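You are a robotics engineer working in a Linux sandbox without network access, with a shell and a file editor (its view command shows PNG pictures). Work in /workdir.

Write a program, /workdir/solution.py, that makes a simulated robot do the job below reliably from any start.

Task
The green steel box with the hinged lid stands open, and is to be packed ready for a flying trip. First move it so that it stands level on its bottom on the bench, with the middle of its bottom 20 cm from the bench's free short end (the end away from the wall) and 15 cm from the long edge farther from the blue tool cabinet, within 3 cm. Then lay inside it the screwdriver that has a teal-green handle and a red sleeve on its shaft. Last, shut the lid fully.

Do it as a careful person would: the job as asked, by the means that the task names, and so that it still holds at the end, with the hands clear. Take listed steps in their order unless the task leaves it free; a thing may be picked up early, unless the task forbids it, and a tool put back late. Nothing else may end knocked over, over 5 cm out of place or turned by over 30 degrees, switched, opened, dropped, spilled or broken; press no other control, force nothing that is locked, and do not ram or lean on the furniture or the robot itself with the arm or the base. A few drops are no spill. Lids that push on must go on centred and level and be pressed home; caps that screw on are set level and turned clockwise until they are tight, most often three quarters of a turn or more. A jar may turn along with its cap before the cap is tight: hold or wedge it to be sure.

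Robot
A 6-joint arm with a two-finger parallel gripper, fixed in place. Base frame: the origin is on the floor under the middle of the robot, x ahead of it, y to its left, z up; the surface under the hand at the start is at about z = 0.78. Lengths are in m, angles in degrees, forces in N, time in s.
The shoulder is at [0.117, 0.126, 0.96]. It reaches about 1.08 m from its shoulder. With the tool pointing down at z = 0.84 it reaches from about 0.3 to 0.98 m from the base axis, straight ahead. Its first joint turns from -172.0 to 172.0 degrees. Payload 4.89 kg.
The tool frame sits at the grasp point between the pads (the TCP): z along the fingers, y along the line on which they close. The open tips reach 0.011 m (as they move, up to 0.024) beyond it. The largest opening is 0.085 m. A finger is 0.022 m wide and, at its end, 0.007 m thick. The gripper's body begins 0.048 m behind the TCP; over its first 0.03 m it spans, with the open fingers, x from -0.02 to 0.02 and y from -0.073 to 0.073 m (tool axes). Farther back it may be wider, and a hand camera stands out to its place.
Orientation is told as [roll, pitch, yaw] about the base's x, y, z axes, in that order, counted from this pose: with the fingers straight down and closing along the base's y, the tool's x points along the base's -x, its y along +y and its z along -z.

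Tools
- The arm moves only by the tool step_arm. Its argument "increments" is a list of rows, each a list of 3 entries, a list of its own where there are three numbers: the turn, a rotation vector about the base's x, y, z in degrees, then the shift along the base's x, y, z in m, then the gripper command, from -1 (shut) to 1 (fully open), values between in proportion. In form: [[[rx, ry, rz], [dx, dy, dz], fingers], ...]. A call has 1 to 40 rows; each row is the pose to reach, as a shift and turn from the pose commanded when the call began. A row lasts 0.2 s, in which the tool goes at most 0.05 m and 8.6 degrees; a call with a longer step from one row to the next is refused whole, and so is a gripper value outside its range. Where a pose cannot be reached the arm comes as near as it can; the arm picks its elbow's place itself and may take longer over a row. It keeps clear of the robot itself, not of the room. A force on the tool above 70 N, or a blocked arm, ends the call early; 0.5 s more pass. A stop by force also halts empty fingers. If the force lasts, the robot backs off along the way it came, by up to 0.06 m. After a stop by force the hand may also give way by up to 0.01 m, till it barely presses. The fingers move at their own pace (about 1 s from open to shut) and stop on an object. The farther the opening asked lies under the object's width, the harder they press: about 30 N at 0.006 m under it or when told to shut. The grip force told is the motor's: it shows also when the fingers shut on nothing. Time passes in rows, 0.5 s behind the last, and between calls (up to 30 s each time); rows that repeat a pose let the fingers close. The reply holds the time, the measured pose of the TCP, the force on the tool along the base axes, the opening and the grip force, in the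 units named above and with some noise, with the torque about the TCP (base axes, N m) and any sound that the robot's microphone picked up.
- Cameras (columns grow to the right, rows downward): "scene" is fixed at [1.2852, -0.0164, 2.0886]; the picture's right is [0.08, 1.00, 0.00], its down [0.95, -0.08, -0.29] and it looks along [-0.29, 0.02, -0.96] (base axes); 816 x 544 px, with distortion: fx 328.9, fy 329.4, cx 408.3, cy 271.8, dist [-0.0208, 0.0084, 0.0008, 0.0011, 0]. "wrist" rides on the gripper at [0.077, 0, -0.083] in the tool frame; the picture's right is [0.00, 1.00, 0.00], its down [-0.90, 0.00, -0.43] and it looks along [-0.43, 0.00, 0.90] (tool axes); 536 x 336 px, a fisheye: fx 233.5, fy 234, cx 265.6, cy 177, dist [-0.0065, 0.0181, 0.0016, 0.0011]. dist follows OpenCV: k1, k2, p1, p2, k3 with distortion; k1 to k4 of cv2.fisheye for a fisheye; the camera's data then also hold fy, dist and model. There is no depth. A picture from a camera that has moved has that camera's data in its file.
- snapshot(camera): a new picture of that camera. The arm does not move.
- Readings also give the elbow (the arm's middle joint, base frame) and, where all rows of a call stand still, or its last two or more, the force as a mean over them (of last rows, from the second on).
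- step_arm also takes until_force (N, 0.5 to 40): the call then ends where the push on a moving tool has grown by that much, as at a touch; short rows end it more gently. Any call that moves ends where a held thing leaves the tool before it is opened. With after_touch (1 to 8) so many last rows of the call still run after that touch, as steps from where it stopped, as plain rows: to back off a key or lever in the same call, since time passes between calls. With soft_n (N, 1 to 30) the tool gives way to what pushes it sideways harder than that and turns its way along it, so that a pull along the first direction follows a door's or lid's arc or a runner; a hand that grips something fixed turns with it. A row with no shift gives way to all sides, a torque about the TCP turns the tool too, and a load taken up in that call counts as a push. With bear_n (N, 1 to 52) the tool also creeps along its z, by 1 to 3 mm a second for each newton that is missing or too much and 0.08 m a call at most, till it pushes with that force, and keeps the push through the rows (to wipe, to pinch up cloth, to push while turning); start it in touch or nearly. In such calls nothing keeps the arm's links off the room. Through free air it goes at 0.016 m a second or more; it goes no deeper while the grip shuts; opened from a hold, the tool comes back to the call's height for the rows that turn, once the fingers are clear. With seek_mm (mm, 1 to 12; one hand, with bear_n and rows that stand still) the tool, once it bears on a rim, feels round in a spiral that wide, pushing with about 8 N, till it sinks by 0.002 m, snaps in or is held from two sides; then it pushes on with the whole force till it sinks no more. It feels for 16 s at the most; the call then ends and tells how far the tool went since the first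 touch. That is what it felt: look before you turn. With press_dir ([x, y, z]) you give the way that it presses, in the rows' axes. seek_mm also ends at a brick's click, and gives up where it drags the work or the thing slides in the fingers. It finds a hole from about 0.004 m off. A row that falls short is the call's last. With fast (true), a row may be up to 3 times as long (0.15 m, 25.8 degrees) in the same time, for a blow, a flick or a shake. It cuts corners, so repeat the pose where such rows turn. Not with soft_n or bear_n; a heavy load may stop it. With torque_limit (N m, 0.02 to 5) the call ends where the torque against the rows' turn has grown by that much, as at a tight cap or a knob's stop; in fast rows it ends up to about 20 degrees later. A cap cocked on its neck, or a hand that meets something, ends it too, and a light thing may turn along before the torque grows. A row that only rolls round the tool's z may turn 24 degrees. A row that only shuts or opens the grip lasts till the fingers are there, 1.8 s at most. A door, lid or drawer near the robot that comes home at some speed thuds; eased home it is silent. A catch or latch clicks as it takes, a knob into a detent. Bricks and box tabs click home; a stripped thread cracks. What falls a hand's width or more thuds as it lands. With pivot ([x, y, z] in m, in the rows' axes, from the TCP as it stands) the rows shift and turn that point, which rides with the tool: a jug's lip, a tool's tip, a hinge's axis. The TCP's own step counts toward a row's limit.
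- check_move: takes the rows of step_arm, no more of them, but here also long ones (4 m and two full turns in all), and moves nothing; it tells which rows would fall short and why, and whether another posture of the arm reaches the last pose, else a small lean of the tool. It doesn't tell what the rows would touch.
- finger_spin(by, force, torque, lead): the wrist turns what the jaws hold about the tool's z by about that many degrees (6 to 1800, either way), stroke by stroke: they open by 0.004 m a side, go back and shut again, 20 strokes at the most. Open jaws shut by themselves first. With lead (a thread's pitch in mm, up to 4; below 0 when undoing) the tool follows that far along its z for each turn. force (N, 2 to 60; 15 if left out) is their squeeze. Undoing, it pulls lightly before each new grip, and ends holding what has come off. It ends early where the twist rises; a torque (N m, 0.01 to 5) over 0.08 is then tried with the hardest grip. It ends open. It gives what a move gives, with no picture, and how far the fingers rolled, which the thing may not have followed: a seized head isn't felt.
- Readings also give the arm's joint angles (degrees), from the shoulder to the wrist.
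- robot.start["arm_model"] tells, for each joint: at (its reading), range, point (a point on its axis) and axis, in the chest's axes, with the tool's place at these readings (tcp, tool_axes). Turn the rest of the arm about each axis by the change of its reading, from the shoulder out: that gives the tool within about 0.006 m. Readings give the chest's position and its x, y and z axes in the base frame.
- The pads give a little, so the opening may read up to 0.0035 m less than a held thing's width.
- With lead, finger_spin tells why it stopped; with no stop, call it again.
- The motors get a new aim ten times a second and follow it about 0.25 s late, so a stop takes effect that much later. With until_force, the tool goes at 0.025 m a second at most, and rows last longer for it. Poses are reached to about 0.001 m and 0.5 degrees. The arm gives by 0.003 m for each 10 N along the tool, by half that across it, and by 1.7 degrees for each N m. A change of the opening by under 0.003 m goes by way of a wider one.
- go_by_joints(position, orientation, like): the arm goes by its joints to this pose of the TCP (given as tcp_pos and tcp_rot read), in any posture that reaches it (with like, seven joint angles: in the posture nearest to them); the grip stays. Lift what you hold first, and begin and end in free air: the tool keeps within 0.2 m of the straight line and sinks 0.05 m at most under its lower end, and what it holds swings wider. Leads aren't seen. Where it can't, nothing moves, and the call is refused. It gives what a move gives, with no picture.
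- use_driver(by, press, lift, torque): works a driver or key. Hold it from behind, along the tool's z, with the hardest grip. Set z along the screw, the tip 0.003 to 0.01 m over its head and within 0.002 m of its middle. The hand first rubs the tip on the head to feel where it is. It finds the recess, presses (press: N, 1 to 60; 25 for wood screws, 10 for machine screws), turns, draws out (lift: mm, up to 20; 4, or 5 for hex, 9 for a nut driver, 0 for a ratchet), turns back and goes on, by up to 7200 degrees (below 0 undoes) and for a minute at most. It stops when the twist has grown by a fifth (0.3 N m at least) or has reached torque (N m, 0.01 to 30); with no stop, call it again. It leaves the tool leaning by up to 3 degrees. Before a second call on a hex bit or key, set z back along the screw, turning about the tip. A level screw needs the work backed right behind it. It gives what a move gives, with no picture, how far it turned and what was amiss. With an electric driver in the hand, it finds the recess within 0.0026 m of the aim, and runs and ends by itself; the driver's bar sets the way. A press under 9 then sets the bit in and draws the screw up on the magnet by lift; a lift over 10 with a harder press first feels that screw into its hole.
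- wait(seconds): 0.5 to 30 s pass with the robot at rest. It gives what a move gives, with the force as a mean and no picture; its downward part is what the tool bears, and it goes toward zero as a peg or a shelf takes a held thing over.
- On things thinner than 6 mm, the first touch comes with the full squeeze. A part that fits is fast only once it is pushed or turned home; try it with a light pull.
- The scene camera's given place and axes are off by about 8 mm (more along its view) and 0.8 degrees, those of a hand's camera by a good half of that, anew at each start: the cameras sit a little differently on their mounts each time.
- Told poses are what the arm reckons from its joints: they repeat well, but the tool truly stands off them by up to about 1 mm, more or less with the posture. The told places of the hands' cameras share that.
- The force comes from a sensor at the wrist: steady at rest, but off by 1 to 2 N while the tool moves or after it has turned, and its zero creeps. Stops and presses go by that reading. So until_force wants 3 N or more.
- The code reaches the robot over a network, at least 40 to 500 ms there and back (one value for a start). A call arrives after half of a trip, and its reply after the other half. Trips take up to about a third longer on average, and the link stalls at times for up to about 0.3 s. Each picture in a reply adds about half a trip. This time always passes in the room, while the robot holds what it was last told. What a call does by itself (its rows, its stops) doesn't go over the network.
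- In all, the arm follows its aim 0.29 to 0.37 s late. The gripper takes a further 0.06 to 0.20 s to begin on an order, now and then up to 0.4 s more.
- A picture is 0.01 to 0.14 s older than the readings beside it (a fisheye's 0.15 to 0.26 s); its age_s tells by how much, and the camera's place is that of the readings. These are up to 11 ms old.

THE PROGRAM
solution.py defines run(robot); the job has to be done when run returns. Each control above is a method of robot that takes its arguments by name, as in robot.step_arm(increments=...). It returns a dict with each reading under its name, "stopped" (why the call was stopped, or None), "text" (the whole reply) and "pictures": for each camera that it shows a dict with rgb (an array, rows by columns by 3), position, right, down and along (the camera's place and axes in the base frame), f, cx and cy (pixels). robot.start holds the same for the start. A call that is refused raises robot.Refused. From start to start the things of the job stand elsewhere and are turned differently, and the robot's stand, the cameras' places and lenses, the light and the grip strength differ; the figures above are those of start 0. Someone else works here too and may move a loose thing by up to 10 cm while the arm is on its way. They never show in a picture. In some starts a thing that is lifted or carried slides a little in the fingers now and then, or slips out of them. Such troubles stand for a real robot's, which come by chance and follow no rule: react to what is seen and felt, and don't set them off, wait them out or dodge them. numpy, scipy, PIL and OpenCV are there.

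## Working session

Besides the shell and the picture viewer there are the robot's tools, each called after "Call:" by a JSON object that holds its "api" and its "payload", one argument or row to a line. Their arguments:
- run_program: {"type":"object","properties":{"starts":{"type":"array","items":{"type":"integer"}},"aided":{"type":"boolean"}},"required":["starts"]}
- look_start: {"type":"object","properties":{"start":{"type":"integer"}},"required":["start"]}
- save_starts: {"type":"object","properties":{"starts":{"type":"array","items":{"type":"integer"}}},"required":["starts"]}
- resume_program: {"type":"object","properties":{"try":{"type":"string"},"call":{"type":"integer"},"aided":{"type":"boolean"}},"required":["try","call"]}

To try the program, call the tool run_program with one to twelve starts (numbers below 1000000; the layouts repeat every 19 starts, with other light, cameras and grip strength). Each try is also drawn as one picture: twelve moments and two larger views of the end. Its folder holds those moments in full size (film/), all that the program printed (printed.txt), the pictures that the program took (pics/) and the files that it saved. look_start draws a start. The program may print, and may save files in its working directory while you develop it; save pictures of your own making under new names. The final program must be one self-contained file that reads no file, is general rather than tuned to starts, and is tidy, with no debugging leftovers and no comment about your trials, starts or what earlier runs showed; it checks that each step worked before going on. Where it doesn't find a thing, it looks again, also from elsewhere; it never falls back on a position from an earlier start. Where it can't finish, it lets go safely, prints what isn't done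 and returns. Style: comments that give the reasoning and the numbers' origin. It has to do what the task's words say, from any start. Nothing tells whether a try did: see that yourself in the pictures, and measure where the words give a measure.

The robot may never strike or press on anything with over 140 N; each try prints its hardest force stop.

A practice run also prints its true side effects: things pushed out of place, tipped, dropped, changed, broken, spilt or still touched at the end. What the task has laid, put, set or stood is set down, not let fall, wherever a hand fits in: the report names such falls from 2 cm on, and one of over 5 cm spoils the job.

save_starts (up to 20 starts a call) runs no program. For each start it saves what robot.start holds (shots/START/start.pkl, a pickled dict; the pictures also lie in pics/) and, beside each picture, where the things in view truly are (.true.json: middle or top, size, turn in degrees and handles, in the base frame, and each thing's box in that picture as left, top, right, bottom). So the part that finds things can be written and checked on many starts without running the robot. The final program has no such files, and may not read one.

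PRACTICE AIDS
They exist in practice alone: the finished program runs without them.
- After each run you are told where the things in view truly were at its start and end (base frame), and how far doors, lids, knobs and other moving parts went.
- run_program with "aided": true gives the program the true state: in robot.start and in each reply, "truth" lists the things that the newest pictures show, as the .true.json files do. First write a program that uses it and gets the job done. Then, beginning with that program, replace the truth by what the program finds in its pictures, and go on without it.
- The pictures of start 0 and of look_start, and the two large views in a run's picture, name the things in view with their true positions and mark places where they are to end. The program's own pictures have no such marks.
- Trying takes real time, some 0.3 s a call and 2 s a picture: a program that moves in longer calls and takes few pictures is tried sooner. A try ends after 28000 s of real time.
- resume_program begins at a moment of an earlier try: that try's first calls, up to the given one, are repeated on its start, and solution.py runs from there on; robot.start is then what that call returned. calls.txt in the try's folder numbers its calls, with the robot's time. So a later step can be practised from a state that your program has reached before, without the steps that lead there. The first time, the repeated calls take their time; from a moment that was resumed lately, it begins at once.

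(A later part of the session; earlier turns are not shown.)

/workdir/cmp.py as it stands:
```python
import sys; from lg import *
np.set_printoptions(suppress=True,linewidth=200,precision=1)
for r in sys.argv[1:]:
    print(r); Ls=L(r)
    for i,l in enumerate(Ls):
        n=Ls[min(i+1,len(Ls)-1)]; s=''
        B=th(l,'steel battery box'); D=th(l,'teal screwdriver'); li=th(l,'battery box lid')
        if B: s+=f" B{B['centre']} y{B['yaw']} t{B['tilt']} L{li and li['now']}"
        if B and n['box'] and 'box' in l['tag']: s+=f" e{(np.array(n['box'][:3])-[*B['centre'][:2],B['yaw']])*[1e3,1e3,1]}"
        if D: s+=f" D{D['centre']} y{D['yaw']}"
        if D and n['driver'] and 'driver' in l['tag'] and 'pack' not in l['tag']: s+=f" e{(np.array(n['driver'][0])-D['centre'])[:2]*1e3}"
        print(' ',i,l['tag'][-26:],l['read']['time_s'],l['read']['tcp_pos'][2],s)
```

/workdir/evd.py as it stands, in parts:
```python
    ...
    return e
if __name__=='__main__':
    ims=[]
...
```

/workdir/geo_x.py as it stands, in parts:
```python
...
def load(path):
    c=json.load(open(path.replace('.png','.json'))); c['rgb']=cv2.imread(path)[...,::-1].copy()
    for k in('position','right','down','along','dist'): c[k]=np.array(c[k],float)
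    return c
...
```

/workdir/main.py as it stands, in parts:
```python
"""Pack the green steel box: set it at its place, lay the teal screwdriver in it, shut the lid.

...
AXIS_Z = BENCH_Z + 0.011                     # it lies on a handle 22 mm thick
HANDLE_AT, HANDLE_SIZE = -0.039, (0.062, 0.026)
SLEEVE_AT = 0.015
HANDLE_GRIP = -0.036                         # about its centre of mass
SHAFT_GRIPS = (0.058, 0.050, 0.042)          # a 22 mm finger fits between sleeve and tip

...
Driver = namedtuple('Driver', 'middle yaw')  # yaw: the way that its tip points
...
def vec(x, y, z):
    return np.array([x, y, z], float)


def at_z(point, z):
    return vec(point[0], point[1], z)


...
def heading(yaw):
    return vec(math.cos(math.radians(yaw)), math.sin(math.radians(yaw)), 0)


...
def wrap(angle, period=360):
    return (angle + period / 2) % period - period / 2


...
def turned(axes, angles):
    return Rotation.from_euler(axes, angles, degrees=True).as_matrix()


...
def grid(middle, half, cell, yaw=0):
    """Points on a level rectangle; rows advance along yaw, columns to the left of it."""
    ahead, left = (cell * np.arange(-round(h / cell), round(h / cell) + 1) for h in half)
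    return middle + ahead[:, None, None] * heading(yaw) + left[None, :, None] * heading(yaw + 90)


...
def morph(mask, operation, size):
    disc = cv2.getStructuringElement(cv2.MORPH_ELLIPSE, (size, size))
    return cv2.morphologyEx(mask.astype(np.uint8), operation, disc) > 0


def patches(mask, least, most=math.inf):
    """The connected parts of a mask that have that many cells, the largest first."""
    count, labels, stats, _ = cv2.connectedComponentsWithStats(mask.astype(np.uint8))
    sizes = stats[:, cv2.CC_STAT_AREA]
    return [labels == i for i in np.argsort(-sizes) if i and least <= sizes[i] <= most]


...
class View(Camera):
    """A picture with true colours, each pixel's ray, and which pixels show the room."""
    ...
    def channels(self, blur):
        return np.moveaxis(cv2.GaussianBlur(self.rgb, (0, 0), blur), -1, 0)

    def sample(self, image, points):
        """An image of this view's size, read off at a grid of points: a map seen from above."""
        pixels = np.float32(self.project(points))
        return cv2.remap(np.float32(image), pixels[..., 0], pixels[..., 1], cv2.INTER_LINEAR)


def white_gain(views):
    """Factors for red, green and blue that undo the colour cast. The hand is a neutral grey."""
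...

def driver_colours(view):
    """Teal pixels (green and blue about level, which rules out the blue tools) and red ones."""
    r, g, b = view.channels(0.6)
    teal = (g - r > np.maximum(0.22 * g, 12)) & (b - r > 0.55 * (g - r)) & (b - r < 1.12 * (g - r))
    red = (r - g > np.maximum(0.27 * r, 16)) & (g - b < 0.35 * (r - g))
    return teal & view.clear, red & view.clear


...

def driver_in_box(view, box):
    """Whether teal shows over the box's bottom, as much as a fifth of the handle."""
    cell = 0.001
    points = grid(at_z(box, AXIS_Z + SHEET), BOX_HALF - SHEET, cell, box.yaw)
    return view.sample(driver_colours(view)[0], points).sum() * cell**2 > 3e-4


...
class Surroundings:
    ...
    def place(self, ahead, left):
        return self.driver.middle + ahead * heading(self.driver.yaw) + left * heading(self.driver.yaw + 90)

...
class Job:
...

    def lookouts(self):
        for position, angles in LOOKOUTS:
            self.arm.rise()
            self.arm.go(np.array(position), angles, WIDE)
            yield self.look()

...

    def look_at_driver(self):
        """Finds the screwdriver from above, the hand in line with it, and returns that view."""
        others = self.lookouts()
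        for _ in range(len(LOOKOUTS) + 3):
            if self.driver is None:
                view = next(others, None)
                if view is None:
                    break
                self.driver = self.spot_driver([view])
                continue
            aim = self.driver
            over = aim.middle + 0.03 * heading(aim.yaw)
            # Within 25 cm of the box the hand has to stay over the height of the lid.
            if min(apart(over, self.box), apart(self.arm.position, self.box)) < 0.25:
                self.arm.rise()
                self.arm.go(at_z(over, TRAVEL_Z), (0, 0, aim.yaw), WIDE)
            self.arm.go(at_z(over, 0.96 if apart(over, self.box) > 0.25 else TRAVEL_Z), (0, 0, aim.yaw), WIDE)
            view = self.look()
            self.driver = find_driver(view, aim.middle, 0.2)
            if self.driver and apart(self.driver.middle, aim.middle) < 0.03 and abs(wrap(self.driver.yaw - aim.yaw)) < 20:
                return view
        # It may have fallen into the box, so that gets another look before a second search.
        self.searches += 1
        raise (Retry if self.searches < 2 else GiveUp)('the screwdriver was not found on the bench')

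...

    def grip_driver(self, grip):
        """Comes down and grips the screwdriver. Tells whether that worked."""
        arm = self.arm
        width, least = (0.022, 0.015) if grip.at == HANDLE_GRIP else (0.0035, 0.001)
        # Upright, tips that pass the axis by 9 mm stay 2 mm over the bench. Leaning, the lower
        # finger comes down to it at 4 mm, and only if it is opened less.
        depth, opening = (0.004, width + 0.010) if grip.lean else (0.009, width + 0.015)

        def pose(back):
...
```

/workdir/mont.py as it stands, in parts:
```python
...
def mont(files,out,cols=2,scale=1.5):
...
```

View /workdir/pics/m.png

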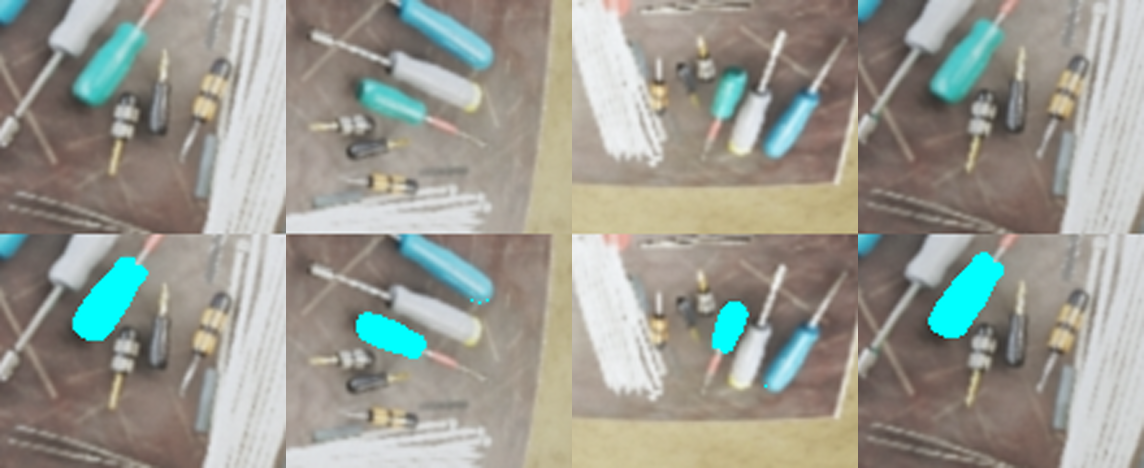

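Call:
{"api": "save_starts", "payload": {
  "starts": [200,201,202,203,204,205,206,207,208,209,210,211,212,213,214,215,216,217,218,219]
}}

```text
shots/200: start.pkl, pics/000_scene.true.json, pics/000_wrist.true.json
shots/201: start.pkl, pics/000_scene.true.json, pics/000_wrist.true.json
shots/202: start.pkl, pics/000_scene.true.json, pics/000_wrist.true.json
shots/203: start.pkl, pics/000_scene.true.json, pics/000_wrist.true.json
shots/204: start.pkl, pics/000_scene.true.json, pics/000_wrist.true.json
shots/205: start.pkl, pics/000_scene.true.json, pics/000_wrist.true.json
shots/206: start.pkl, pics/000_scene.true.json, pics/000_wrist.true.json
shots/207: start.pkl, pics/000_scene.true.json, pics/000_wrist.true.json
shots/208: start.pkl, pics/000_scene.true.json, pics/000_wrist.true.json
shots/209: start.pkl, pics/000_scene.true.json, pics/000_wrist.true.json
shots/210: start.pkl, pics/000_scene.true.json, pics/000_wrist.true.json
shots/211: start.pkl, pics/000_scene.true.json, pics/000_wrist.true.json
shots/212: start.pkl, pics/000_scene.true.json, pics/000_wrist.true.json
shots/213: start.pkl, pics/000_scene.true.json, pics/000_wrist.true.json
shots/214: start.pkl, pics/000_scene.true.json, pics/000_wrist.true.json
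shots/215: start.pkl, pics/000_scene.true.json, pics/000_wrist.true.json
shots/216: start.pkl, pics/000_scene.true.json, pics/000_wrist.true.json
shots/217: start.pkl, pics/000_scene.true.json, pics/000_wrist.true.json
shots/218: start.pkl, pics/000_scene.true.json, pics/000_wrist.true.json
shots/219: start.pkl, pics/000_scene.true.json, pics/000_wrist.true.json
```

Call:
{"api": "save_starts", "payload": {
  "starts": [220,221,222,223,224,225,226,227,228,229,230,231,232,233,234,235,236,237,238,239]
}}

```text
shots/220: start.pkl, pics/000_scene.true.json, pics/000_wrist.true.json
shots/221: start.pkl, pics/000_scene.true.json, pics/000_wrist.true.json
shots/222: start.pkl, pics/000_scene.true.json, pics/000_wrist.true.json
shots/223: start.pkl, pics/000_scene.true.json, pics/000_wrist.true.json
shots/224: start.pkl, pics/000_scene.true.json, pics/000_wrist.true.json
shots/225: start.pkl, pics/000_scene.true.json, pics/000_wrist.true.json
shots/226: start.pkl, pics/000_scene.true.json, pics/000_wrist.true.json
shots/227: start.pkl, pics/000_scene.true.json, pics/000_wrist.true.json
shots/228: start.pkl, pics/000_scene.true.json, pics/000_wrist.true.json
shots/229: start.pkl, pics/000_scene.true.json, pics/000_wrist.true.json
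shots/230: start.pkl, pics/000_scene.true.json, pics/000_wrist.true.json
shots/231: start.pkl, pics/000_scene.true.json, pics/000_wrist.true.json
shots/232: start.pkl, pics/000_scene.true.json, pics/000_wrist.true.json
shots/233: start.pkl, pics/000_scene.true.json, pics/000_wrist.true.json
shots/234: start.pkl, pics/000_scene.true.json, pics/000_wrist.true.json
shots/235: start.pkl, pics/000_scene.true.json, pics/000_wrist.true.json
shots/236: start.pkl, pics/000_scene.true.json, pics/000_wrist.true.json
shots/237: start.pkl, pics/000_scene.true.json, pics/000_wrist.true.json
shots/238: start.pkl, pics/000_scene.true.json, pics/000_wrist.true.json
shots/239: start.pkl, pics/000_scene.true.json, pics/000_wrist.true.json
```

Call:
{"api": "save_starts", "payload": {
  "starts": [240,241,242,243,244,245,246,247,248,249,250,251,252,253,254,255,256,257,258,259]
}}

```text
shots/240: start.pkl, pics/000_scene.true.json, pics/000_wrist.true.json
shots/241: start.pkl, pics/000_scene.true.json, pics/000_wrist.true.json
shots/242: start.pkl, pics/000_scene.true.json, pics/000_wrist.true.json
shots/243: start.pkl, pics/000_scene.true.json, pics/000_wrist.true.json
shots/244: start.pkl, pics/000_scene.true.json, pics/000_wrist.true.json
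shots/245: start.pkl, pics/000_scene.true.json, pics/000_wrist.true.json
shots/246: start.pkl, pics/000_scene.true.json, pics/000_wrist.true.json
shots/247: start.pkl, pics/000_scene.true.json, pics/000_wrist.true.json
shots/248: start.pkl, pics/000_scene.true.json, pics/000_wrist.true.json
shots/249: start.pkl, pics/000_scene.true.json, pics/000_wrist.true.json
shots/250: start.pkl, pics/000_scene.true.json, pics/000_wrist.true.json
shots/251: start.pkl, pics/000_scene.true.json, pics/000_wrist.true.json
shots/252: start.pkl, pics/000_scene.true.json, pics/000_wrist.true.json
shots/253: start.pkl, pics/000_scene.true.json, pics/000_wrist.true.json
shots/254: start.pkl, pics/000_scene.true.json, pics/000_wrist.true.json
shots/255: start.pkl, pics/000_scene.true.json, pics/000_wrist.true.json
shots/256: start.pkl, pics/000_scene.true.json, pics/000_wrist.true.json
shots/257: start.pkl, pics/000_scene.true.json, pics/000_wrist.true.json
shots/258: start.pkl, pics/000_scene.true.json, pics/000_wrist.true.json
shots/259: start.pkl, pics/000_scene.true.json, pics/000_wrist.true.json
```

Call:
{"api": "save_starts", "payload": {
  "starts": [260,261,262,263,264,265,266,267,268,269,270,271,272,273,274,275,276,277,278,279]
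}}

```text
shots/260: start.pkl, pics/000_scene.true.json, pics/000_wrist.true.json
shots/261: start.pkl, pics/000_scene.true.json, pics/000_wrist.true.json
shots/262: start.pkl, pics/000_scene.true.json, pics/000_wrist.true.json
shots/263: start.pkl, pics/000_scene.true.json, pics/000_wrist.true.json
shots/264: start.pkl, pics/000_scene.true.json, pics/000_wrist.true.json
shots/265: start.pkl, pics/000_scene.true.json, pics/000_wrist.true.json
shots/266: start.pkl, pics/000_scene.true.json, pics/000_wrist.true.json
shots/267: start.pkl, pics/000_scene.true.json, pics/000_wrist.true.json
shots/268: start.pkl, pics/000_scene.true.json, pics/000_wrist.true.json
shots/269: start.pkl, pics/000_scene.true.json, pics/000_wrist.true.json
shots/270: start.pkl, pics/000_scene.true.json, pics/000_wrist.true.json
shots/271: start.pkl, pics/000_scene.true.json, pics/000_wrist.true.json
shots/272: start.pkl, pics/000_scene.true.json, pics/000_wrist.true.json
shots/273: start.pkl, pics/000_scene.true.json, pics/000_wrist.true.json
shots/274: start.pkl, pics/000_scene.true.json, pics/000_wrist.true.json
shots/275: start.pkl, pics/000_scene.true.json, pics/000_wrist.true.json
shots/276: start.pkl, pics/000_scene.true.json, pics/000_wrist.true.json
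shots/277: start.pkl, pics/000_scene.true.json, pics/000_wrist.true.json
shots/278: start.pkl, pics/000_scene.true.json, pics/000_wrist.true.json
shots/279: start.pkl, pics/000_scene.true.json, pics/000_wrist.true.json
```

Call:
{"api": "save_starts", "payload": {
  "starts": [280,281,282,283,284,285,286,287,288,289,290,291,292,293,294,295,296,297,298,111]
}}

```text
shots/280: start.pkl, pics/000_scene.true.json, pics/000_wrist.true.json
shots/281: start.pkl, pics/000_scene.true.json, pics/000_wrist.true.json
shots/282: start.pkl, pics/000_scene.true.json, pics/000_wrist.true.json
shots/283: start.pkl, pics/000_scene.true.json, pics/000_wrist.true.json
shots/284: start.pkl, pics/000_scene.true.json, pics/000_wrist.true.json
shots/285: start.pkl, pics/000_scene.true.json, pics/000_wrist.true.json
shots/286: start.pkl, pics/000_scene.true.json, pics/000_wrist.true.json
shots/287: start.pkl, pics/000_scene.true.json, pics/000_wrist.true.json
shots/288: start.pkl, pics/000_scene.true.json, pics/000_wrist.true.json
shots/289: start.pkl, pics/000_scene.true.json, pics/000_wrist.true.json
shots/290: start.pkl, pics/000_scene.true.json, pics/000_wrist.true.json
shots/291: start.pkl, pics/000_scene.true.json, pics/000_wrist.true.json
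shots/292: start.pkl, pics/000_scene.true.json, pics/000_wrist.true.json
shots/293: start.pkl, pics/000_scene.true.json, pics/000_wrist.true.json
shots/294: start.pkl, pics/000_scene.true.json, pics/000_wrist.true.json
shots/295: start.pkl, pics/000_scene.true.json, pics/000_wrist.true.json
shots/296: start.pkl, pics/000_scene.true.json, pics/000_wrist.true.json
shots/297: start.pkl, pics/000_scene.true.json, pics/000_wrist.true.json
shots/298: start.pkl, pics/000_scene.true.json, pics/000_wrist.true.json
shots/111: start.pkl, pics/000_scene.true.json, pics/000_wrist.true.json
```

```bash
cd /workdir && cat > sh.py <<'EOF'
import glob,os,json,pickle,numpy as np,cv2, main as M
def shot(i):
    s=pickle.load(open(f'shots/{i}/start.pkl','rb')); p=s['pictures']['wrist']
    v=M.View(p,s,np.zeros(6),np.ones(3)); g=M.white_gain([v]); v=M.View(p,s,np.zeros(6),g); v.gain=g
    return v
IDS=sorted(int(os.path.basename(d)) for d in glob.glob('shots/*'))
EOF
cat > t11.py <<'EOF'
from sh import *; from mont import mont; from lg import lab
rows=[]
for i in IDS:
    v=shot(i); pts=M.grid(M.vec(0.62,0.2,0.78),(0.12,0.25),0.004); seen=v.sample(v.clear,pts)>0.5
    b=np.median(v.sample(v.rgb[...,1],pts)[seen]); raw=np.float32(v.picture['rgb'][...,1])
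    hand=M.morph(v.hand,cv2.MORPH_ERODE,25)
    noise=np.median(abs(raw-cv2.blur(raw,(3,3)))[v.clear])
    sharp=np.percentile(abs(cv2.Laplacian(cv2.GaussianBlur(raw,(0,0),0.7),cv2.CV_32F))[M.morph(v.clear,cv2.MORPH_ERODE,9)],99.5)
    rows.append((i,b,np.median(raw[hand]),noise,sharp,v.gain[0],v.gain[2]))
R=np.array(rows); np.save('light.npy',R); np.set_printoptions(suppress=True,precision=2,linewidth=200)
sel=[]
for c,n in enumerate(('bench','hand','noise','sharp','gr','gb'),1):
    o=R[R[:,c].argsort()]; print(n,'low',[(int(a),round(b,2)) for a,b in o[:4,[0,c]].tolist()],'med',round(np.median(R[:,c]),2),'high',[(int(a),round(b,2)) for a,b in o[-4:,[0,c]].tolist()])
o=R[R[:,1].argsort()][:,0].astype(int)
sel=list(o[:3])+list(o[-3:])+[int(R[R[:,3].argmax(),0]),int(R[R[:,4].argmin(),0]),int(R[R[:,5].argmin(),0])]
mont([lab(np.ascontiguousarray(shot(i).picture['rgb'][...,::-1]),str(i)) for i in sel],'pics/m.png',3,0.8)
EOF
python3 t11.py
```

```text
bench low [(245, 48.63), (262, 55.66), (273, 59.73), (250, 61.5)] med 97.02 high [(252, 155.05), (111, 162.32), (279, 171.83), (256, 171.97)]
hand low [(10, 44.0), (222, 45.0), (229, 48.0), (204, 48.0)] med 66.0 high [(246, 95.0), (2, 96.0), (226, 98.0), (272, 99.0)]
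noise low [(1, 0.67), (267, 0.67), (207, 0.67), (203, 0.67)] med 1.11 high [(8, 1.67), (236, 1.67), (298, 1.67), (265, 1.78)]
sharp low [(263, 24.58), (1, 24.98), (207, 26.12), (208, 26.23)] med 41.87 high [(264, 59.69), (12, 61.03), (236, 61.69), (287, 62.16)]
gr low [(242, 0.85), (234, 0.88), (237, 0.93), (263, 0.93)] med 0.99 high [(220, 1.06), (232, 1.07), (273, 1.08), (238, 1.1)]
gb low [(239, 0.93), (238, 0.94), (262, 0.94), (273, 0.95)] med 1.02 high [(211, 1.08), (201, 1.08), (252, 1.09), (297, 1.1)]
```

View /workdir/pics/m.png

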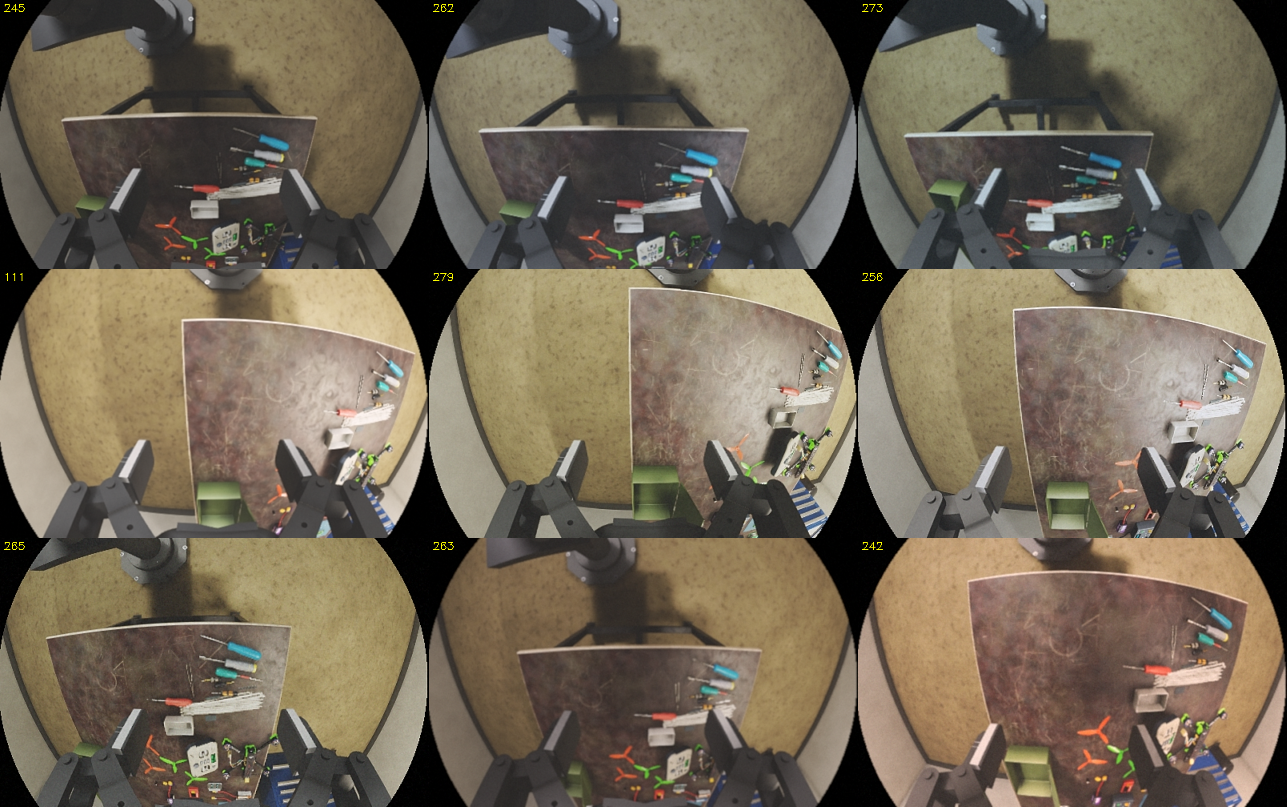

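```bash
cd /workdir && python3 - <<'EOF'
s=open('main.py').read()
a=s.index('def driver_colours(view):'); b=s.index('def driver_in_box')
s=s[:a]+'''def teal_pixels(view):
    """Green and blue about level and well over red; the blue tools have more blue than that."""
    r, g, b = view.channels(0.6)
    return ((g - r > np.maximum(0.19 * g, 12)) & (b - r > 0.55 * (g - r)) & (b - r < 1.12 * (g - r))
            & view.clear)


def find_sleeve(view, handle):
    """The reddest thin streak in line with the handle's points: (its contrast, the screwdriver).

    Glare can wash the sleeve out to pale pink, so it is compared with what lies to both sides.
    """
    r, g, b = view.channels(0.6)
    redness = np.maximum(r - g - np.maximum(g - b, 0), 0)      # less for orange and brass
    best = 0, None
    for yaw in np.arange(0, 360, 1.5):
        if (handle @ heading(yaw + 90)).std() > 0.009:
            continue
        # The sleeve begins at the handle's end; 30 mm long, it is taken in 2 mm steps.
        strip = grid(handle.mean(0) + 0.050 * heading(yaw), (0.030, 0.006), 0.002, yaw)
        levels = view.sample(redness, strip)
        streak = levels[:, 2:5].mean(1) - np.maximum(levels[:, 0], levels[:, -1])
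        contrast = np.convolve(streak, np.ones(15) / 15, 'valid')
        if contrast.max() > best[0]:
            sleeve = strip[7 + contrast.argmax(), 3]
            best = contrast.max(), Driver(sleeve - SLEEVE_AT * heading(yaw), wrap(yaw))
    return best


def find_driver(view, near, reach):
    """A teal handle with a red sleeve in line with it, lying within reach of a place."""
    cell = max(0.0006, reach / 450)
    points = grid(at_z(near, AXIS_Z), (reach, reach), cell)
    teal = morph(view.sample(teal_pixels(view), points) > 0.5, cv2.MORPH_CLOSE, 3)
    # From above the handle covers 14 cm2; it may be partly hidden.
    found = [find_sleeve(view, points[patch]) for patch in patches(teal, 3e-4 / cell**2, 26e-4 / cell**2)]
    contrast, driver = max(found, key=lambda pair: pair[0], default=(0, None))
    return driver if contrast > SLEEVE_CONTRAST else None


'''+s[b:]
s=s.replace('driver_colours(view)[0]','teal_pixels(view)')
s=s.replace("SLEEVE_AT = 0.015\n","SLEEVE_AT = 0.015\nSLEEVE_CONTRAST = 6\n")
open('main.py','w').write(s)
EOF
cat > t12.py <<'EOF'
import glob,sys,json, main as M, main_v3 as O; from lg import *; from sh import shot,IDS
from collections import defaultdict
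from multiprocessing import Pool
def cand(v,near,reach):
    cell=max(0.0006,reach/450); pts=M.grid(M.at_z(near,M.AXIS_Z),(reach,reach),cell)
    teal=M.morph(v.sample(M.teal_pixels(v),pts)>0.5,cv2.MORPH_CLOSE,3)
    return [M.find_sleeve(v,pts[p]) for p in M.patches(teal,3e-4/cell**2,26e-4/cell**2)]
def ev(v,c,yaw,kind,name):
    near,reach=(v.readings['tcp_pos'],0.45) if kind in('far','shot') else (c,0.2 if kind=='above' else .12)
    f=max(cand(v,near,reach),key=lambda p:p[0],default=(0,None)); o=O.find_driver(v,near,reach)
    e=(f[1].middle-c)@M.turned('z',yaw) if f[1] else np.ones(3)
    vis=all(v.sample(v.clear,np.array([[c+a*M.heading(yaw)]]))[0,0]>0.5 for a in (-.06,-.04,0.005,0.03))
    return kind,name,f[0],e[0]*1e3,e[1]*1e3,M.wrap(f[1].yaw-yaw) if f[1] else 0,o is not None,vis
def run(r):
    out=[]
    if isinstance(r,int):
        v=shot(r); T=[t for c in('scene','wrist') for t in (lambda j: j if isinstance(j,list) else j['things'])(json.load(open(f'shots/{r}/pics/000_{c}.true.json'))) if t['name']=='teal screwdriver']
        return [ev(v,np.array(T[0]['centre']),T[0]['yaw'],'shot',r)] if T else []
    try: ls=pickle.load(open(r,'rb'))
    except Exception: return []
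    for i,l in enumerate(ls):
        D=th(l,'teal screwdriver'); t=l['tag']
        if not D or D['centre'][2]>0.793 or not('lookouts' in t or t.endswith('_driver')): continue
        kind='above' if t.endswith('look_at_driver') else ('grip' if l['read']['tcp_pos'][2]<0.83 else 'near') if t.endswith('grip_driver') else 'far'
        out.append(ev(M.View(l['pic'],l['read'],ls[-1]['mount'],ls[-1]['gain']),np.array(D['centre']),D['yaw'],kind,f'{r[5:-8]}:{i}'))
    return out
if __name__=='__main__':
    jobs=[r for r in sorted(glob.glob('runs/0[12][0-9]_*/log.pkl')) if '020_' not in r]+IDS
    res=[x for o in Pool(2).map(run,jobs) for x in o]; np.set_printoptions(precision=1,suppress=True)
    for k in ('shot','far','above','near','grip'):
        R=[x for x in res if x[0]==k]; A=np.array([x[2:] for x in R],float); ok=(np.hypot(A[:,1],A[:,2])<(25 if k=='shot' else 10))&(abs(A[:,3])<15)
        f=A[:,0]>M.SLEEVE_CONTRAST
        print(k,len(R),'visible',int(A[:,5].sum()),'old',int(A[:,4].sum()),'new good',(ok&f).sum(),'wrong',(~ok&f).sum(),'| err mean',A[ok&f,1:4].mean(0),'sd',A[ok&f,1:4].std(0),'max',abs(A[ok&f,1:4]).max(0))
        print('   good low contrast',np.sort(A[ok,0])[:6],'bad high',[(R[i][1],round(A[i,0]),*np.round(A[i,1:4]).tolist()) for i in np.argsort(-A[:,0]*~ok)[:4] if not ok[i]], 'missed',[R[i][1] for i in np.where(~(ok&f)&(A[:,5]>0))[0]][:6])
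EOF
time python3 t12.py
```

```text
shot 119 visible 115 old 42 new good 56 wrong 0 | err mean [-2.   1.   0.1] sd [5.9 4.8 0.7] max [15.6 12.3  1. ]
   good low contrast [ 0.5  7.7  8.1 10.7 10.8 14.1] bad high [(250, 0, -92.0, 1.0, 174.0), (0, 0, 1000.0, 1000.0, 0.0), (1, 0, 1000.0, 1000.0, 0.0)] missed [0, 1, 4, 5, 7, 10]
far 182 visible 161 old 129 new good 162 wrong 3 | err mean [ 0.6  0.1 -0.7] sd [2.  0.8 0.6] max [6.9 2.3 2. ]
   good low contrast [ 7.4  7.6  8.5  9.5 10.6 10.7] bad high [('022_start111:0', 9, -13.0, 0.0, -0.0), ('022_start111:19', 9, -15.0, 0.0, -0.0), ('022_start111:10', 8, -18.0, 0.0, -0.0), ('022_start111:18', 3, -16.0, 0.0, 1.0)] missed ['019_start0:13', '022_start111:9', '022_start111:14', '022_start111:18', '022_start111:23']
above 96 visible 94 old 94 new good 94 wrong 0 | err mean [-0.3  0.4 -0.4] sd [0.8 0.8 0.4] max [2.1 2.3 1. ]
   good low contrast [30.1 32.5 33.2 35.1 35.5 36.9] bad high [] missed []
near 92 visible 87 old 91 new good 91 wrong 0 | err mean [ 0.8  0.6 -0.3] sd [0.9 0.7 0.5] max [2.8 2.3 1. ]
   good low contrast [40.9 41.3 46.4 48.  48.2 48.4] bad high [] missed []
grip 88 visible 49 old 88 new good 88 wrong 0 | err mean [ 1.6  0.6 -0.2] sd [1.4 0.8 0.6] max [5.2 2.4 2. ]
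   good low contrast [39.8 39.9 40.8 43.8 47.  47.3] bad high [] missed []
real	0m48.082s
user	1m21.261s
sys	0m11.992s
```

```bash
cd /workdir && sed -i "s/if kind in('far','shot') else (c,0.2 if kind=='above' else .12)/if kind=='far' else (c,0.2 if kind in('above','shot') else .12)/; s/ if '020_' not in r\]+IDS/ if 'ALL' in sys.argv and '020_' not in r]+IDS/; s/for k in ('shot','far','above','near','grip'):/for k in ('shot','far','above','near','grip') if 'ALL' in sys.argv else ('shot',):/" t12.py && python3 t12.py; python3 cmp.py 022_start104 | cut -c1-125 | sed -n 5,12p; grep -n "move_box" runs/022_start104/moves.txt | cut -c1-170 | head -4;  python3 cmp.py 022_start108 | cut -c1-125 | grep look_at_box; grep -E "move_box|set_box" runs/022_start108/moves.txt | cut -c1-130 | tail -9; cat main.py dev_tail.py > solution.py
```

```text
shot 119 visible 115 old 80 new good 99 wrong 3 | err mean [ 0.3  0.8 -0.3] sd [7.9 5.3 0.7] max [23.4 13.1  2. ]
   good low contrast [0.5 3.7 4.2 4.6 4.9 4.9] bad high [(298, 22, 27.0, 13.0, -0.0), (258, 15, 27.0, 7.0, -0.0), (275, 12, 25.0, 9.0, -0.0), (281, 1, -78.0, -6.0, -170.0)] missed [4, 10, 16, 17, 207, 233]
  3 next_step/look_at_box 23.7 1.1203  B[1.037, -0.125, 0.817] y0.0 t0 L105.0 D[0.552, 0.412, 0.791] y77.0
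  4 next_step/look_at_box 26.6 1.12  B[1.037, -0.125, 0.817] y0.0 t0 L105.0 e[ 1.9 -1.3 -0. ] D[0.552, 0.412, 0.791] y77.0
  5 pull_box/check_box 39.5 0.9103  B[1.037, -0.125, 0.817] y0.0 t0 L105.0 e[ 1.9 -1.3 -0. ] D[0.552, 0.412, 0.791] y77.0
  6 next_step/look_at_box 56.5 1.1199  B[0.915, -0.125, 0.817] y-4.0 t0 L105.0 e[ 1.6 -1.5 -0.6] D[0.552, 0.412, 0.791] y77.0
  7 next_step/look_at_box 77.0 1.1195  B[0.977, -0.172, 0.817] y4.0 t0 L105.0 e[-60.4  45.5  -8.6] D[0.552, 0.412, 0.791] y77
  8 next_step/look_at_box 79.9 1.1201  B[0.977, -0.172, 0.817] y4.0 t0 L105.0 e[ 0.9 -0.9 -0.6] D[0.552, 0.412, 0.791] y77.0
  9 move_box/check_box 93.1 0.9004  B[0.977, -0.172, 0.817] y4.0 t0 L105.0 e[-0.5 -0.2 -0.5] D[0.552, 0.412, 0.791] y77.0
  10 move_box/check_box 98.3 0.84  B[0.977, -0.172, 0.817] y4.0 t0 L105.0 e[-368.3   71.3  176. ] D[0.552, 0.412, 0.791] y77.
20:['move_box', 'go'] 60.7 [0.8158, -0.0991, 1.0698] [0.0, 0.1, 85.6] [-4.6, 4.3, -3.5] 0.0473  []
21:['move_box', 'feel'] 68.7 [0.8148, -0.0985, 0.9016] [-0.1, 0.0, 85.3] [0.7, -1.1, -0.2] 0.0473 stopped in row 34: the force on the tool changed b []
28:['move_box', 'go'] 84.2 [0.8728, -0.1594, 1.0697] [-0.1, 0.2, 93.5] [-0.4, 1.0, -0.8] 0.0473  []
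29:['move_box', 'feel'] 91.9 [0.8739, -0.1589, 0.9001] [0.0, -0.3, 93.4] [-0.6, -0.4, 1.0] 0.0473  []
  3 next_step/look_at_box 19.1 1.1203  B[1.009, -0.182, 0.817] y0.0 t0 L105.0 D[0.552, 0.412, 0.791] y77.0
  4 next_step/look_at_box 21.6 1.1204  B[1.009, -0.182, 0.817] y0.0 t0 L105.0 e[1.3 2.2 0.2] D[0.552, 0.412, 0.791] y77.0
  6 next_step/look_at_box 48.7 1.1195  B[0.889, -0.17, 0.817] y-7.0 t0 L105.0 e[0.6 0.9 0.2] D[0.552, 0.412, 0.791] y77.0
  8 next_step/look_at_box 69.1 1.1205  B[0.968, -0.162, 0.817] y2.0 t0 L105.0 e[-78.4  -7.1  -8.8] D[0.552, 0.412, 0.791] y77
  9 next_step/look_at_box 71.4 1.1196  B[0.968, -0.162, 0.817] y2.0 t0 L105.0 e[1.4 2.  0.5] D[0.552, 0.412, 0.791] y77.0
  12 next_step/look_at_box 119.6 1.1201  B[0.61, -0.087, 0.817] y-179.0 t0 L105.0 e[-0.1  0.3 -0.7] D[0.552, 0.412, 0.791] y7
  21 next_step/look_at_box 198.4 1.12  B[0.61, -0.087, 0.817] y-179.0 t0 L105.0 e[-0.4  1.  -0.9] D[0.608, -0.092, 0.795] y0.
  25 next_step/look_at_box 240.2 1.1202  B[0.611, -0.085, 0.817] y-179.0 t0 L-0.0 e[-1.4 -0.  -0.7] D[0.61, -0.089, 0.795] y0
['move_box', 'feel'] 87.5 [0.8636, -0.1447, 0.8398] [0.1, 0.4, 92.0] [0.6, -0.3, -0.2] 0.0468  []
['move_box', 'fingers'] 90.6 [0.8636, -0.1447, 0.8399] [0.1, 0.4, 92.1] [0.5, -0.3, -0.1] 0.0029  []
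['move_box', 'go'] 92.4 [0.8626, -0.1451, 0.8598] [0.6, 0.3, 91.8] [0.5, -0.6, -7.7] 0.0031  []
['move_box', 'settle'] 93.5 [0.8623, -0.1446, 0.8595] [0.0, 0.1, 91.9] [0.1, 0.6, -7.6] 0.0031  []
['move_box', 'go'] 95.2 [0.8628, -0.0801, 0.8604] [0.0, 0.1, 91.9] [0.2, 0.1, -7.3] 0.0031  []
['move_box', 'go'] 100.8 [0.5052, -0.0796, 0.8601] [0.0, 0.1, 91.9] [-0.2, 0.4, -7.8] 0.0031  []
['next_step', 'move_box'] 109.1 [0.7134, -0.1163, 0.8615] [0.2, 0.2, -89.8] [-3.7, 0.6, 2.2] 0.0031  []
['set_box_down', 'feel'] 110.4 [0.7134, -0.1164, 0.8615] [0.2, 0.2, -89.8] [0.6, 0.3, 0.6] 0.0031 stopped in row 4: the force on t
['set_box_down', 'settle'] 111.5 [0.7134, -0.1164, 0.8615] [0.2, 0.2, -89.8] [0.5, -0.6, 0.0] 0.0031  []
```

Call:
{"api": "run_program", "payload": {
  "starts": [111,279,256,245,273,263,242,238],
  "aided": true
}}

```text
start 111: the program ran to its end; ended at 331 s after 153 calls; force stops 0; side effects: none; picture: runs/028_start111/film.png
truly, at the start (base frame, m): steel battery box middle [1.051, -0.064, 0.817], turned 0.0 degrees; bare bench edge top [1.08, -0.025, 0.78], turned 180.0 degrees; teal screwdriver middle [0.602, 0.512, 0.791], turned 77.0 degrees; steel battery box top [1.051, -0.064, 0.783], turned 0.0 degrees; battery box lid middle [1.051, 0.029, 0.927], turned to 105.0 degrees (shut 0.0, open 105.0)
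truly, at the end (base frame, m): steel battery box middle [0.657, 0.01, 0.817], turned -179.0 degrees; bare bench edge top [1.08, -0.025, 0.78], turned 180.0 degrees; battery box lid middle [0.657, 0.012, 0.859], turned to -0.0 degrees (shut 0.0, open 105.0); orange left-turning propeller middle [0.9, 0.176, 0.783], turned -81.0 degrees
truly, parts that move: battery box lid turns from 0 (shut) to 105 (open) degrees: 105 at the start, -0 to 105 on the way, -0 at the end; roll stick turns from 0 (shut) to 22 (open) degrees: -0 at the start, -0 to -0 on the way, -0 at the end; transmitter model wheel turns from 0 (shut) to 360 (open) degrees: -0 at the start, -0 to -0 on the way, -0 at the end; transmitter select key slides from 0 (shut) to 1 (open) mm: -0 at the start, -0 to -0 on the way, -0 at the end; pitch stick turns from 0 (shut) to 24 (open) degrees: -0.1 at the start, -0.1 to -0.1 on the way, -0.1 at the end; front right motor turns from 0 (shut) to 360 (open) degrees: -0 at the start, -0 to -0 on the way, -0 at the end
Looking again: the screwdriver slipped out of the fingers.
Done: the box stands 8 mm from its place, with the screwdriver inside and the lid shut.

start 279: the program ran to its end; ended at 232 s after 118 calls; force stops 0; side effects: none; picture: runs/028_start279/film.png
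truly, at the start (base frame, m): steel battery box middle [1.009, -0.182, 0.817], turned 0.0 degrees; bare bench edge top [1.03, -0.125, 0.78], turned 180.0 degrees; teal screwdriver middle [0.552, 0.412, 0.791], turned 77.0 degrees; steel battery box top [1.009, -0.182, 0.783], turned 0.0 degrees; battery box lid middle [1.009, -0.089, 0.927], turned to 105.0 degrees (shut 0.0, open 105.0)
truly, at the end (base frame, m): steel battery box middle [0.606, -0.093, 0.817], turned -179.0 degrees; bare bench edge top [1.03, -0.125, 0.78], turned 180.0 degrees; battery box lid middle [0.606, -0.091, 0.859], turned to -0.0 degrees (shut 0.0, open 105.0); orange left-turning propeller middle [0.85, 0.075, 0.783], turned -81.0 degrees
truly, parts that move: battery box lid turns from 0 (shut) to 105 (open) degrees: 105 at the start, -0 to 105 on the way, -0 at the end; roll stick turns from 0 (shut) to 22 (open) degrees: -0 at the start, -0 to -0 on the way, -0 at the end; transmitter model wheel turns from 0 (shut) to 360 (open) degrees: -0 at the start, -0 to -0 on the way, -0 at the end; pitch stick turns from 0 (shut) to 24 (open) degrees: -0.1 at the start, -0.1 to -0.1 on the way, -0.1 at the end; beeper switch turns from -16 (shut) to 16 (open) degrees: -16 at the start, -16 to -16 on the way, -16 at the end; transmitter select key slides from 0 (shut) to 1 (open) mm: -0 at the start, -0 to -0 on the way, -0 at the end; front right motor turns from 0 (shut) to 360 (open) degrees: -0 at the start, -0 to -0 on the way, -0 at the end
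Done: the box stands 4 mm from its place, with the screwdriver inside and the lid shut.

start 256: the program ran to its end; ended at 241 s after 122 calls; force stops 0; side effects: none; picture: runs/028_start256/film.png
truly, at the start (base frame, m): steel battery box middle [1.037, -0.125, 0.817], turned 0.0 degrees; bare bench edge top [1.03, -0.125, 0.78], turned 180.0 degrees; teal screwdriver middle [0.552, 0.412, 0.791], turned 77.0 degrees; steel battery box top [1.037, -0.125, 0.783], turned 0.0 degrees; battery box lid middle [1.037, -0.032, 0.927], turned to 105.0 degrees (shut 0.0, open 105.0)
truly, at the end (base frame, m): steel battery box middle [0.608, -0.094, 0.817], turned -178.0 degrees; bare bench edge top [1.03, -0.125, 0.78], turned 180.0 degrees; battery box lid middle [0.608, -0.092, 0.859], turned to -0.0 degrees (shut 0.0, open 105.0); orange left-turning propeller middle [0.85, 0.076, 0.783], turned -81.0 degrees
truly, parts that move: battery box lid turns from 0 (shut) to 105 (open) degrees: 105 at the start, -0 to 105 on the way, -0 at the end; roll stick turns from 0 (shut) to 22 (open) degrees: -0 at the start, -0 to -0 on the way, -0 at the end; transmitter model wheel turns from 0 (shut) to 360 (open) degrees: -0 at the start, -0 to -0 on the way, -0 at the end; pitch stick turns from 0 (shut) to 24 (open) degrees: -0.1 at the start, -0.1 to -0.1 on the way, -0.1 at the end; beeper switch turns from -16 (shut) to 16 (open) degrees: -16 at the start, -16 to -16 on the way, -16 at the end; transmitter select key slides from 0 (shut) to 1 (open) mm: -0 at the start, -0 to -0 on the way, -0 at the end; front right motor turns from 0 (shut) to 360 (open) degrees: -0 at the start, -0 to -0 on the way, -0 at the end
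Done: the box stands 3 mm from its place, with the screwdriver inside and the lid shut.

start 245: the program ran to its end; ended at 194 s after 106 calls; force stops 0; side effects: none; picture: runs/028_start245/film.png
truly, at the start (base frame, m): steel battery box middle [0.824, -0.101, 0.817], turned 0.0 degrees; bare bench edge top [1.03, -0.025, 0.78], turned 180.0 degrees; teal screwdriver middle [0.552, 0.512, 0.791], turned 77.0 degrees; steel battery box top [0.824, -0.101, 0.783], turned 0.0 degrees; battery box lid middle [0.824, -0.008, 0.927], turned to 105.0 degrees (shut 0.0, open 105.0); blue screwdriver middle [0.465, 0.483, 0.792], turned -109.0 degrees; grey nut driver middle [0.512, 0.474, 0.792], turned -102.0 degrees; steel tweezers middle [0.571, 0.372, 0.782], turned -174.0 degrees
truly, at the end (base frame, m): steel battery box middle [0.608, 0.001, 0.817], turned -179.0 degrees; bare bench edge top [1.03, -0.025, 0.78], turned 180.0 degrees; battery box lid middle [0.608, 0.004, 0.859], turned to -0.0 degrees (shut 0.0, open 105.0); orange left-turning propeller middle [0.85, 0.176, 0.783], turned -81.0 degrees
truly, parts that move: battery box lid turns from 0 (shut) to 105 (open) degrees: 105 at the start, -0 to 105 on the way, -0 at the end; transmitter model wheel turns from 0 (shut) to 360 (open) degrees: -0 at the start, -0 to -0 on the way, -0 at the end; roll stick turns from 0 (shut) to 22 (open) degrees: -0 at the start, -0 to -0 on the way, -0 at the end; pitch stick turns from 0 (shut) to 24 (open) degrees: -0.1 at the start, -0.1 to -0.1 on the way, -0.1 at the end; transmitter select key slides from 0 (shut) to 1 (open) mm: -0 at the start, -0 to -0 on the way, -0 at the end; front right motor turns from 0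 (shut) to 360 (open) degrees: -0 at the start, -0 to -0 on the way, -0 at the end
Done: the box stands 2 mm from its place, with the screwdriver inside and the lid shut.

start 273: the program ran to its end; ended at 192 s after 101 calls; force stops 0; side effects: none; picture: runs/028_start273/film.png
truly, at the start (base frame, m): steel battery box middle [0.728, -0.026, 0.817], turned 0.0 degrees; bare bench edge top [1.08, -0.075, 0.78], turned 180.0 degrees; teal screwdriver middle [0.602, 0.462, 0.791], turned 77.0 degrees; steel battery box top [0.728, -0.026, 0.783], turned 0.0 degrees; battery box lid middle [0.728, 0.067, 0.927], turned to 105.0 degrees (shut 0.0, open 105.0); blue screwdriver middle [0.515, 0.433, 0.792], turned -109.0 degrees; grey nut driver middle [0.562, 0.424, 0.792], turned -102.0 degrees; striped hex driver middle [0.616, 0.381, 0.787], turned -82.0 degrees; steel tweezers middle [0.621, 0.322, 0.782], turned -174.0 degrees; black hex driver middle [0.63, 0.419, 0.787], turned 105.0 degrees
truly, at the end (base frame, m): steel battery box middle [0.658, -0.038, 0.817], turned -179.0 degrees; bare bench edge top [1.08, -0.075, 0.78], turned 180.0 degrees; battery box lid middle [0.658, -0.036, 0.859], turned to -0.0 degrees (shut 0.0, open 105.0); orange left-turning propeller middle [0.9, 0.125, 0.783], turned -81.0 degrees
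truly, parts that move: battery box lid turns from 0 (shut) to 105 (open) degrees: 105 at the start, -0 to 105 on the way, -0 at the end; roll stick turns from 0 (shut) to 22 (open) degrees: -0 at the start, -0 to -0 on the way, -0 at the end; transmitter model wheel turns from 0 (shut) to 360 (open) degrees: -0 at the start, -0 to -0 on the way, -0 at the end; pitch stick turns from 0 (shut) to 24 (open) degrees: -0.1 at the start, -0.1 to -0.1 on the way, -0.1 at the end; transmitter select key slides from 0 (shut) to 1 (open) mm: -0 at the start, -0 to -0 on the way, -0 at the end; front right motor turns from 0 (shut) to 360 (open) degrees: -0 at the start, -0 to -0 on the way, -0 at the end
Done: the box stands 11 mm from its place, with the screwdriver inside and the lid shut.

start 263: the program ran to its end; ended at 224 s after 122 calls; force stops 0; side effects: none; picture: runs/028_start263/film.png
truly, at the start (base frame, m): steel battery box middle [1.051, -0.064, 0.817], turned 0.0 degrees; bare bench edge top [1.08, -0.025, 0.78], turned 180.0 degrees; teal screwdriver middle [0.602, 0.512, 0.791], turned 77.0 degrees; steel battery box top [1.051, -0.064, 0.783], turned 0.0 degrees; battery box lid middle [1.051, 0.029, 0.927], turned to 105.0 degrees (shut 0.0, open 105.0)
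truly, at the end (base frame, m): steel battery box middle [0.658, 0.004, 0.817], turned -178.0 degrees; bare bench edge top [1.08, -0.025, 0.78], turned 180.0 degrees; battery box lid middle [0.657, 0.006, 0.859], turned to -0.0 degrees (shut 0.0, open 105.0); orange left-turning propeller middle [0.9, 0.175, 0.783], turned -81.0 degrees
truly, parts that move: battery box lid turns from 0 (shut) to 105 (open) degrees: 105 at the start, -0 to 105 on the way, -0 at the end; roll stick turns from 0 (shut) to 22 (open) degrees: -0 at the start, -0 to -0 on the way, -0 at the end; transmitter model wheel turns from 0 (shut) to 360 (open) degrees: -0 at the start, -0 to -0 on the way, -0 at the end; pitch stick turns from 0 (shut) to 24 (open) degrees: -0.1 at the start, -0.1 to -0.1 on the way, -0.1 at the end; throttle stick turns from -24 (shut) to 24 (open) degrees: -24 at the start, -24 to -24 on the way, -24 at the end; front right motor turns from 0 (shut) to 360 (open) degrees: -0 at the start, -0 to -0 on the way, -0 at the end
Done: the box stands 6 mm from its place, with the screwdriver inside and the lid shut.

start 242: the program ran to its end; ended at 229 s after 121 calls; force stops 0; side effects: none; picture: runs/028_start242/film.png
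truly, at the start (base frame, m): steel battery box middle [1.02, -0.034, 0.817], turned 0.0 degrees; bare bench edge top [1.03, -0.025, 0.78], turned 180.0 degrees; teal screwdriver middle [0.552, 0.512, 0.791], turned 77.0 degrees; steel battery box top [1.02, -0.034, 0.783], turned 0.0 degrees; battery box lid middle [1.02, 0.059, 0.927], turned to 105.0 degrees (shut 0.0, open 105.0); red screwdriver middle [0.637, 0.3, 0.792], turned -95.0 degrees; steel tweezers middle [0.571, 0.372, 0.782], turned -174.0 degrees; white parts tray middle [0.726, 0.326, 0.797], turned -178.0 degrees
truly, at the end (base frame, m): steel battery box middle [0.607, 0.002, 0.817], turned -179.0 degrees; bare bench edge top [1.03, -0.025, 0.78], turned 180.0 degrees; battery box lid middle [0.607, 0.004, 0.859], turned to -0.0 degrees (shut 0.0, open 105.0); orange left-turning propeller middle [0.85, 0.175, 0.783], turned -81.0 degrees
truly, parts that move: battery box lid turns from 0 (shut) to 105 (open) degrees: 105 at the start, -0 to 105 on the way, -0 at the end; transmitter model wheel turns from 0 (shut) to 360 (open) degrees: -0 at the start, -0 to -0 on the way, -0 at the end; roll stick turns from 0 (shut) to 22 (open) degrees: -0 at the start, -0 to -0 on the way, -0 at the end; pitch stick turns from 0 (shut) to 24 (open) degrees: -0.1 at the start, -0.1 to -0.1 on the way, -0.1 at the end; transmitter select key slides from 0 (shut) to 1 (open) mm: -0 at the start, -0 to -0 on the way, -0 at the end; beeper switch turns from -16 (shut) to 16 (open) degrees: -16 at the start, -16 to -16 on the way, -16 at the end; throttle stick turns from -24 (shut) to 24 (open) degrees: -24 at the start, -24 to -24 on the way, -24 at the end; front right motor turns from 0 (shut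) to 360 (open) degrees: -0 at the start, -0 to -0 on the way, -0 at the end
Done: the box stands 3 mm from its place, with the screwdriver inside and the lid shut.

start 238: the program ran to its end; ended at 218 s after 106 calls; force stops 0; side effects: none; picture: runs/028_start238/film.png
truly, at the start (base frame, m): steel battery box middle [0.969, -0.09, 0.817], turned 0.0 degrees; bare bench edge top [1.03, -0.025, 0.78], turned 180.0 degrees; teal screwdriver middle [0.552, 0.512, 0.791], turned 77.0 degrees; steel battery box top [0.969, -0.09, 0.783], turned 0.0 degrees; battery box lid middle [0.969, 0.003, 0.927], turned to 105.0 degrees (shut 0.0, open 105.0)
truly, at the end (base frame, m): steel battery box middle [0.609, 0.005, 0.817], turned -180.0 degrees; bare bench edge top [1.03, -0.025, 0.78], turned 180.0 degrees; battery box lid middle [0.609, 0.007, 0.859], turned to -0.0 degrees (shut 0.0, open 105.0); orange left-turning propeller middle [0.85, 0.175, 0.783], turned -81.0 degrees
truly, parts that move: battery box lid turns from 0 (shut) to 105 (open) degrees: 105 at the start, -0 to 105 on the way, -0 at the end; transmitter model wheel turns from 0 (shut) to 360 (open) degrees: -0 at the start, -0 to -0 on the way, -0 at the end; roll stick turns from 0 (shut) to 22 (open) degrees: -0 at the start, -0 to -0 on the way, -0 at the end; pitch stick turns from 0 (shut) to 24 (open) degrees: -0.1 at the start, -0.1 to -0.1 on the way, -0.1 at the end; transmitter select key slides from 0 (shut) to 1 (open) mm: -0 at the start, -0 to -0 on the way, -0 at the end; beeper switch turns from -16 (shut) to 16 (open) degrees: -16 at the start, -16 to -16 on the way, -16 at the end; front right motor turns from 0 (shut) to 360 (open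) degrees: -0 at the start, -0 to -0 on the way, -0 at the end
Done: the box stands 5 mm from its place, with the screwdriver inside and the lid shut.
```

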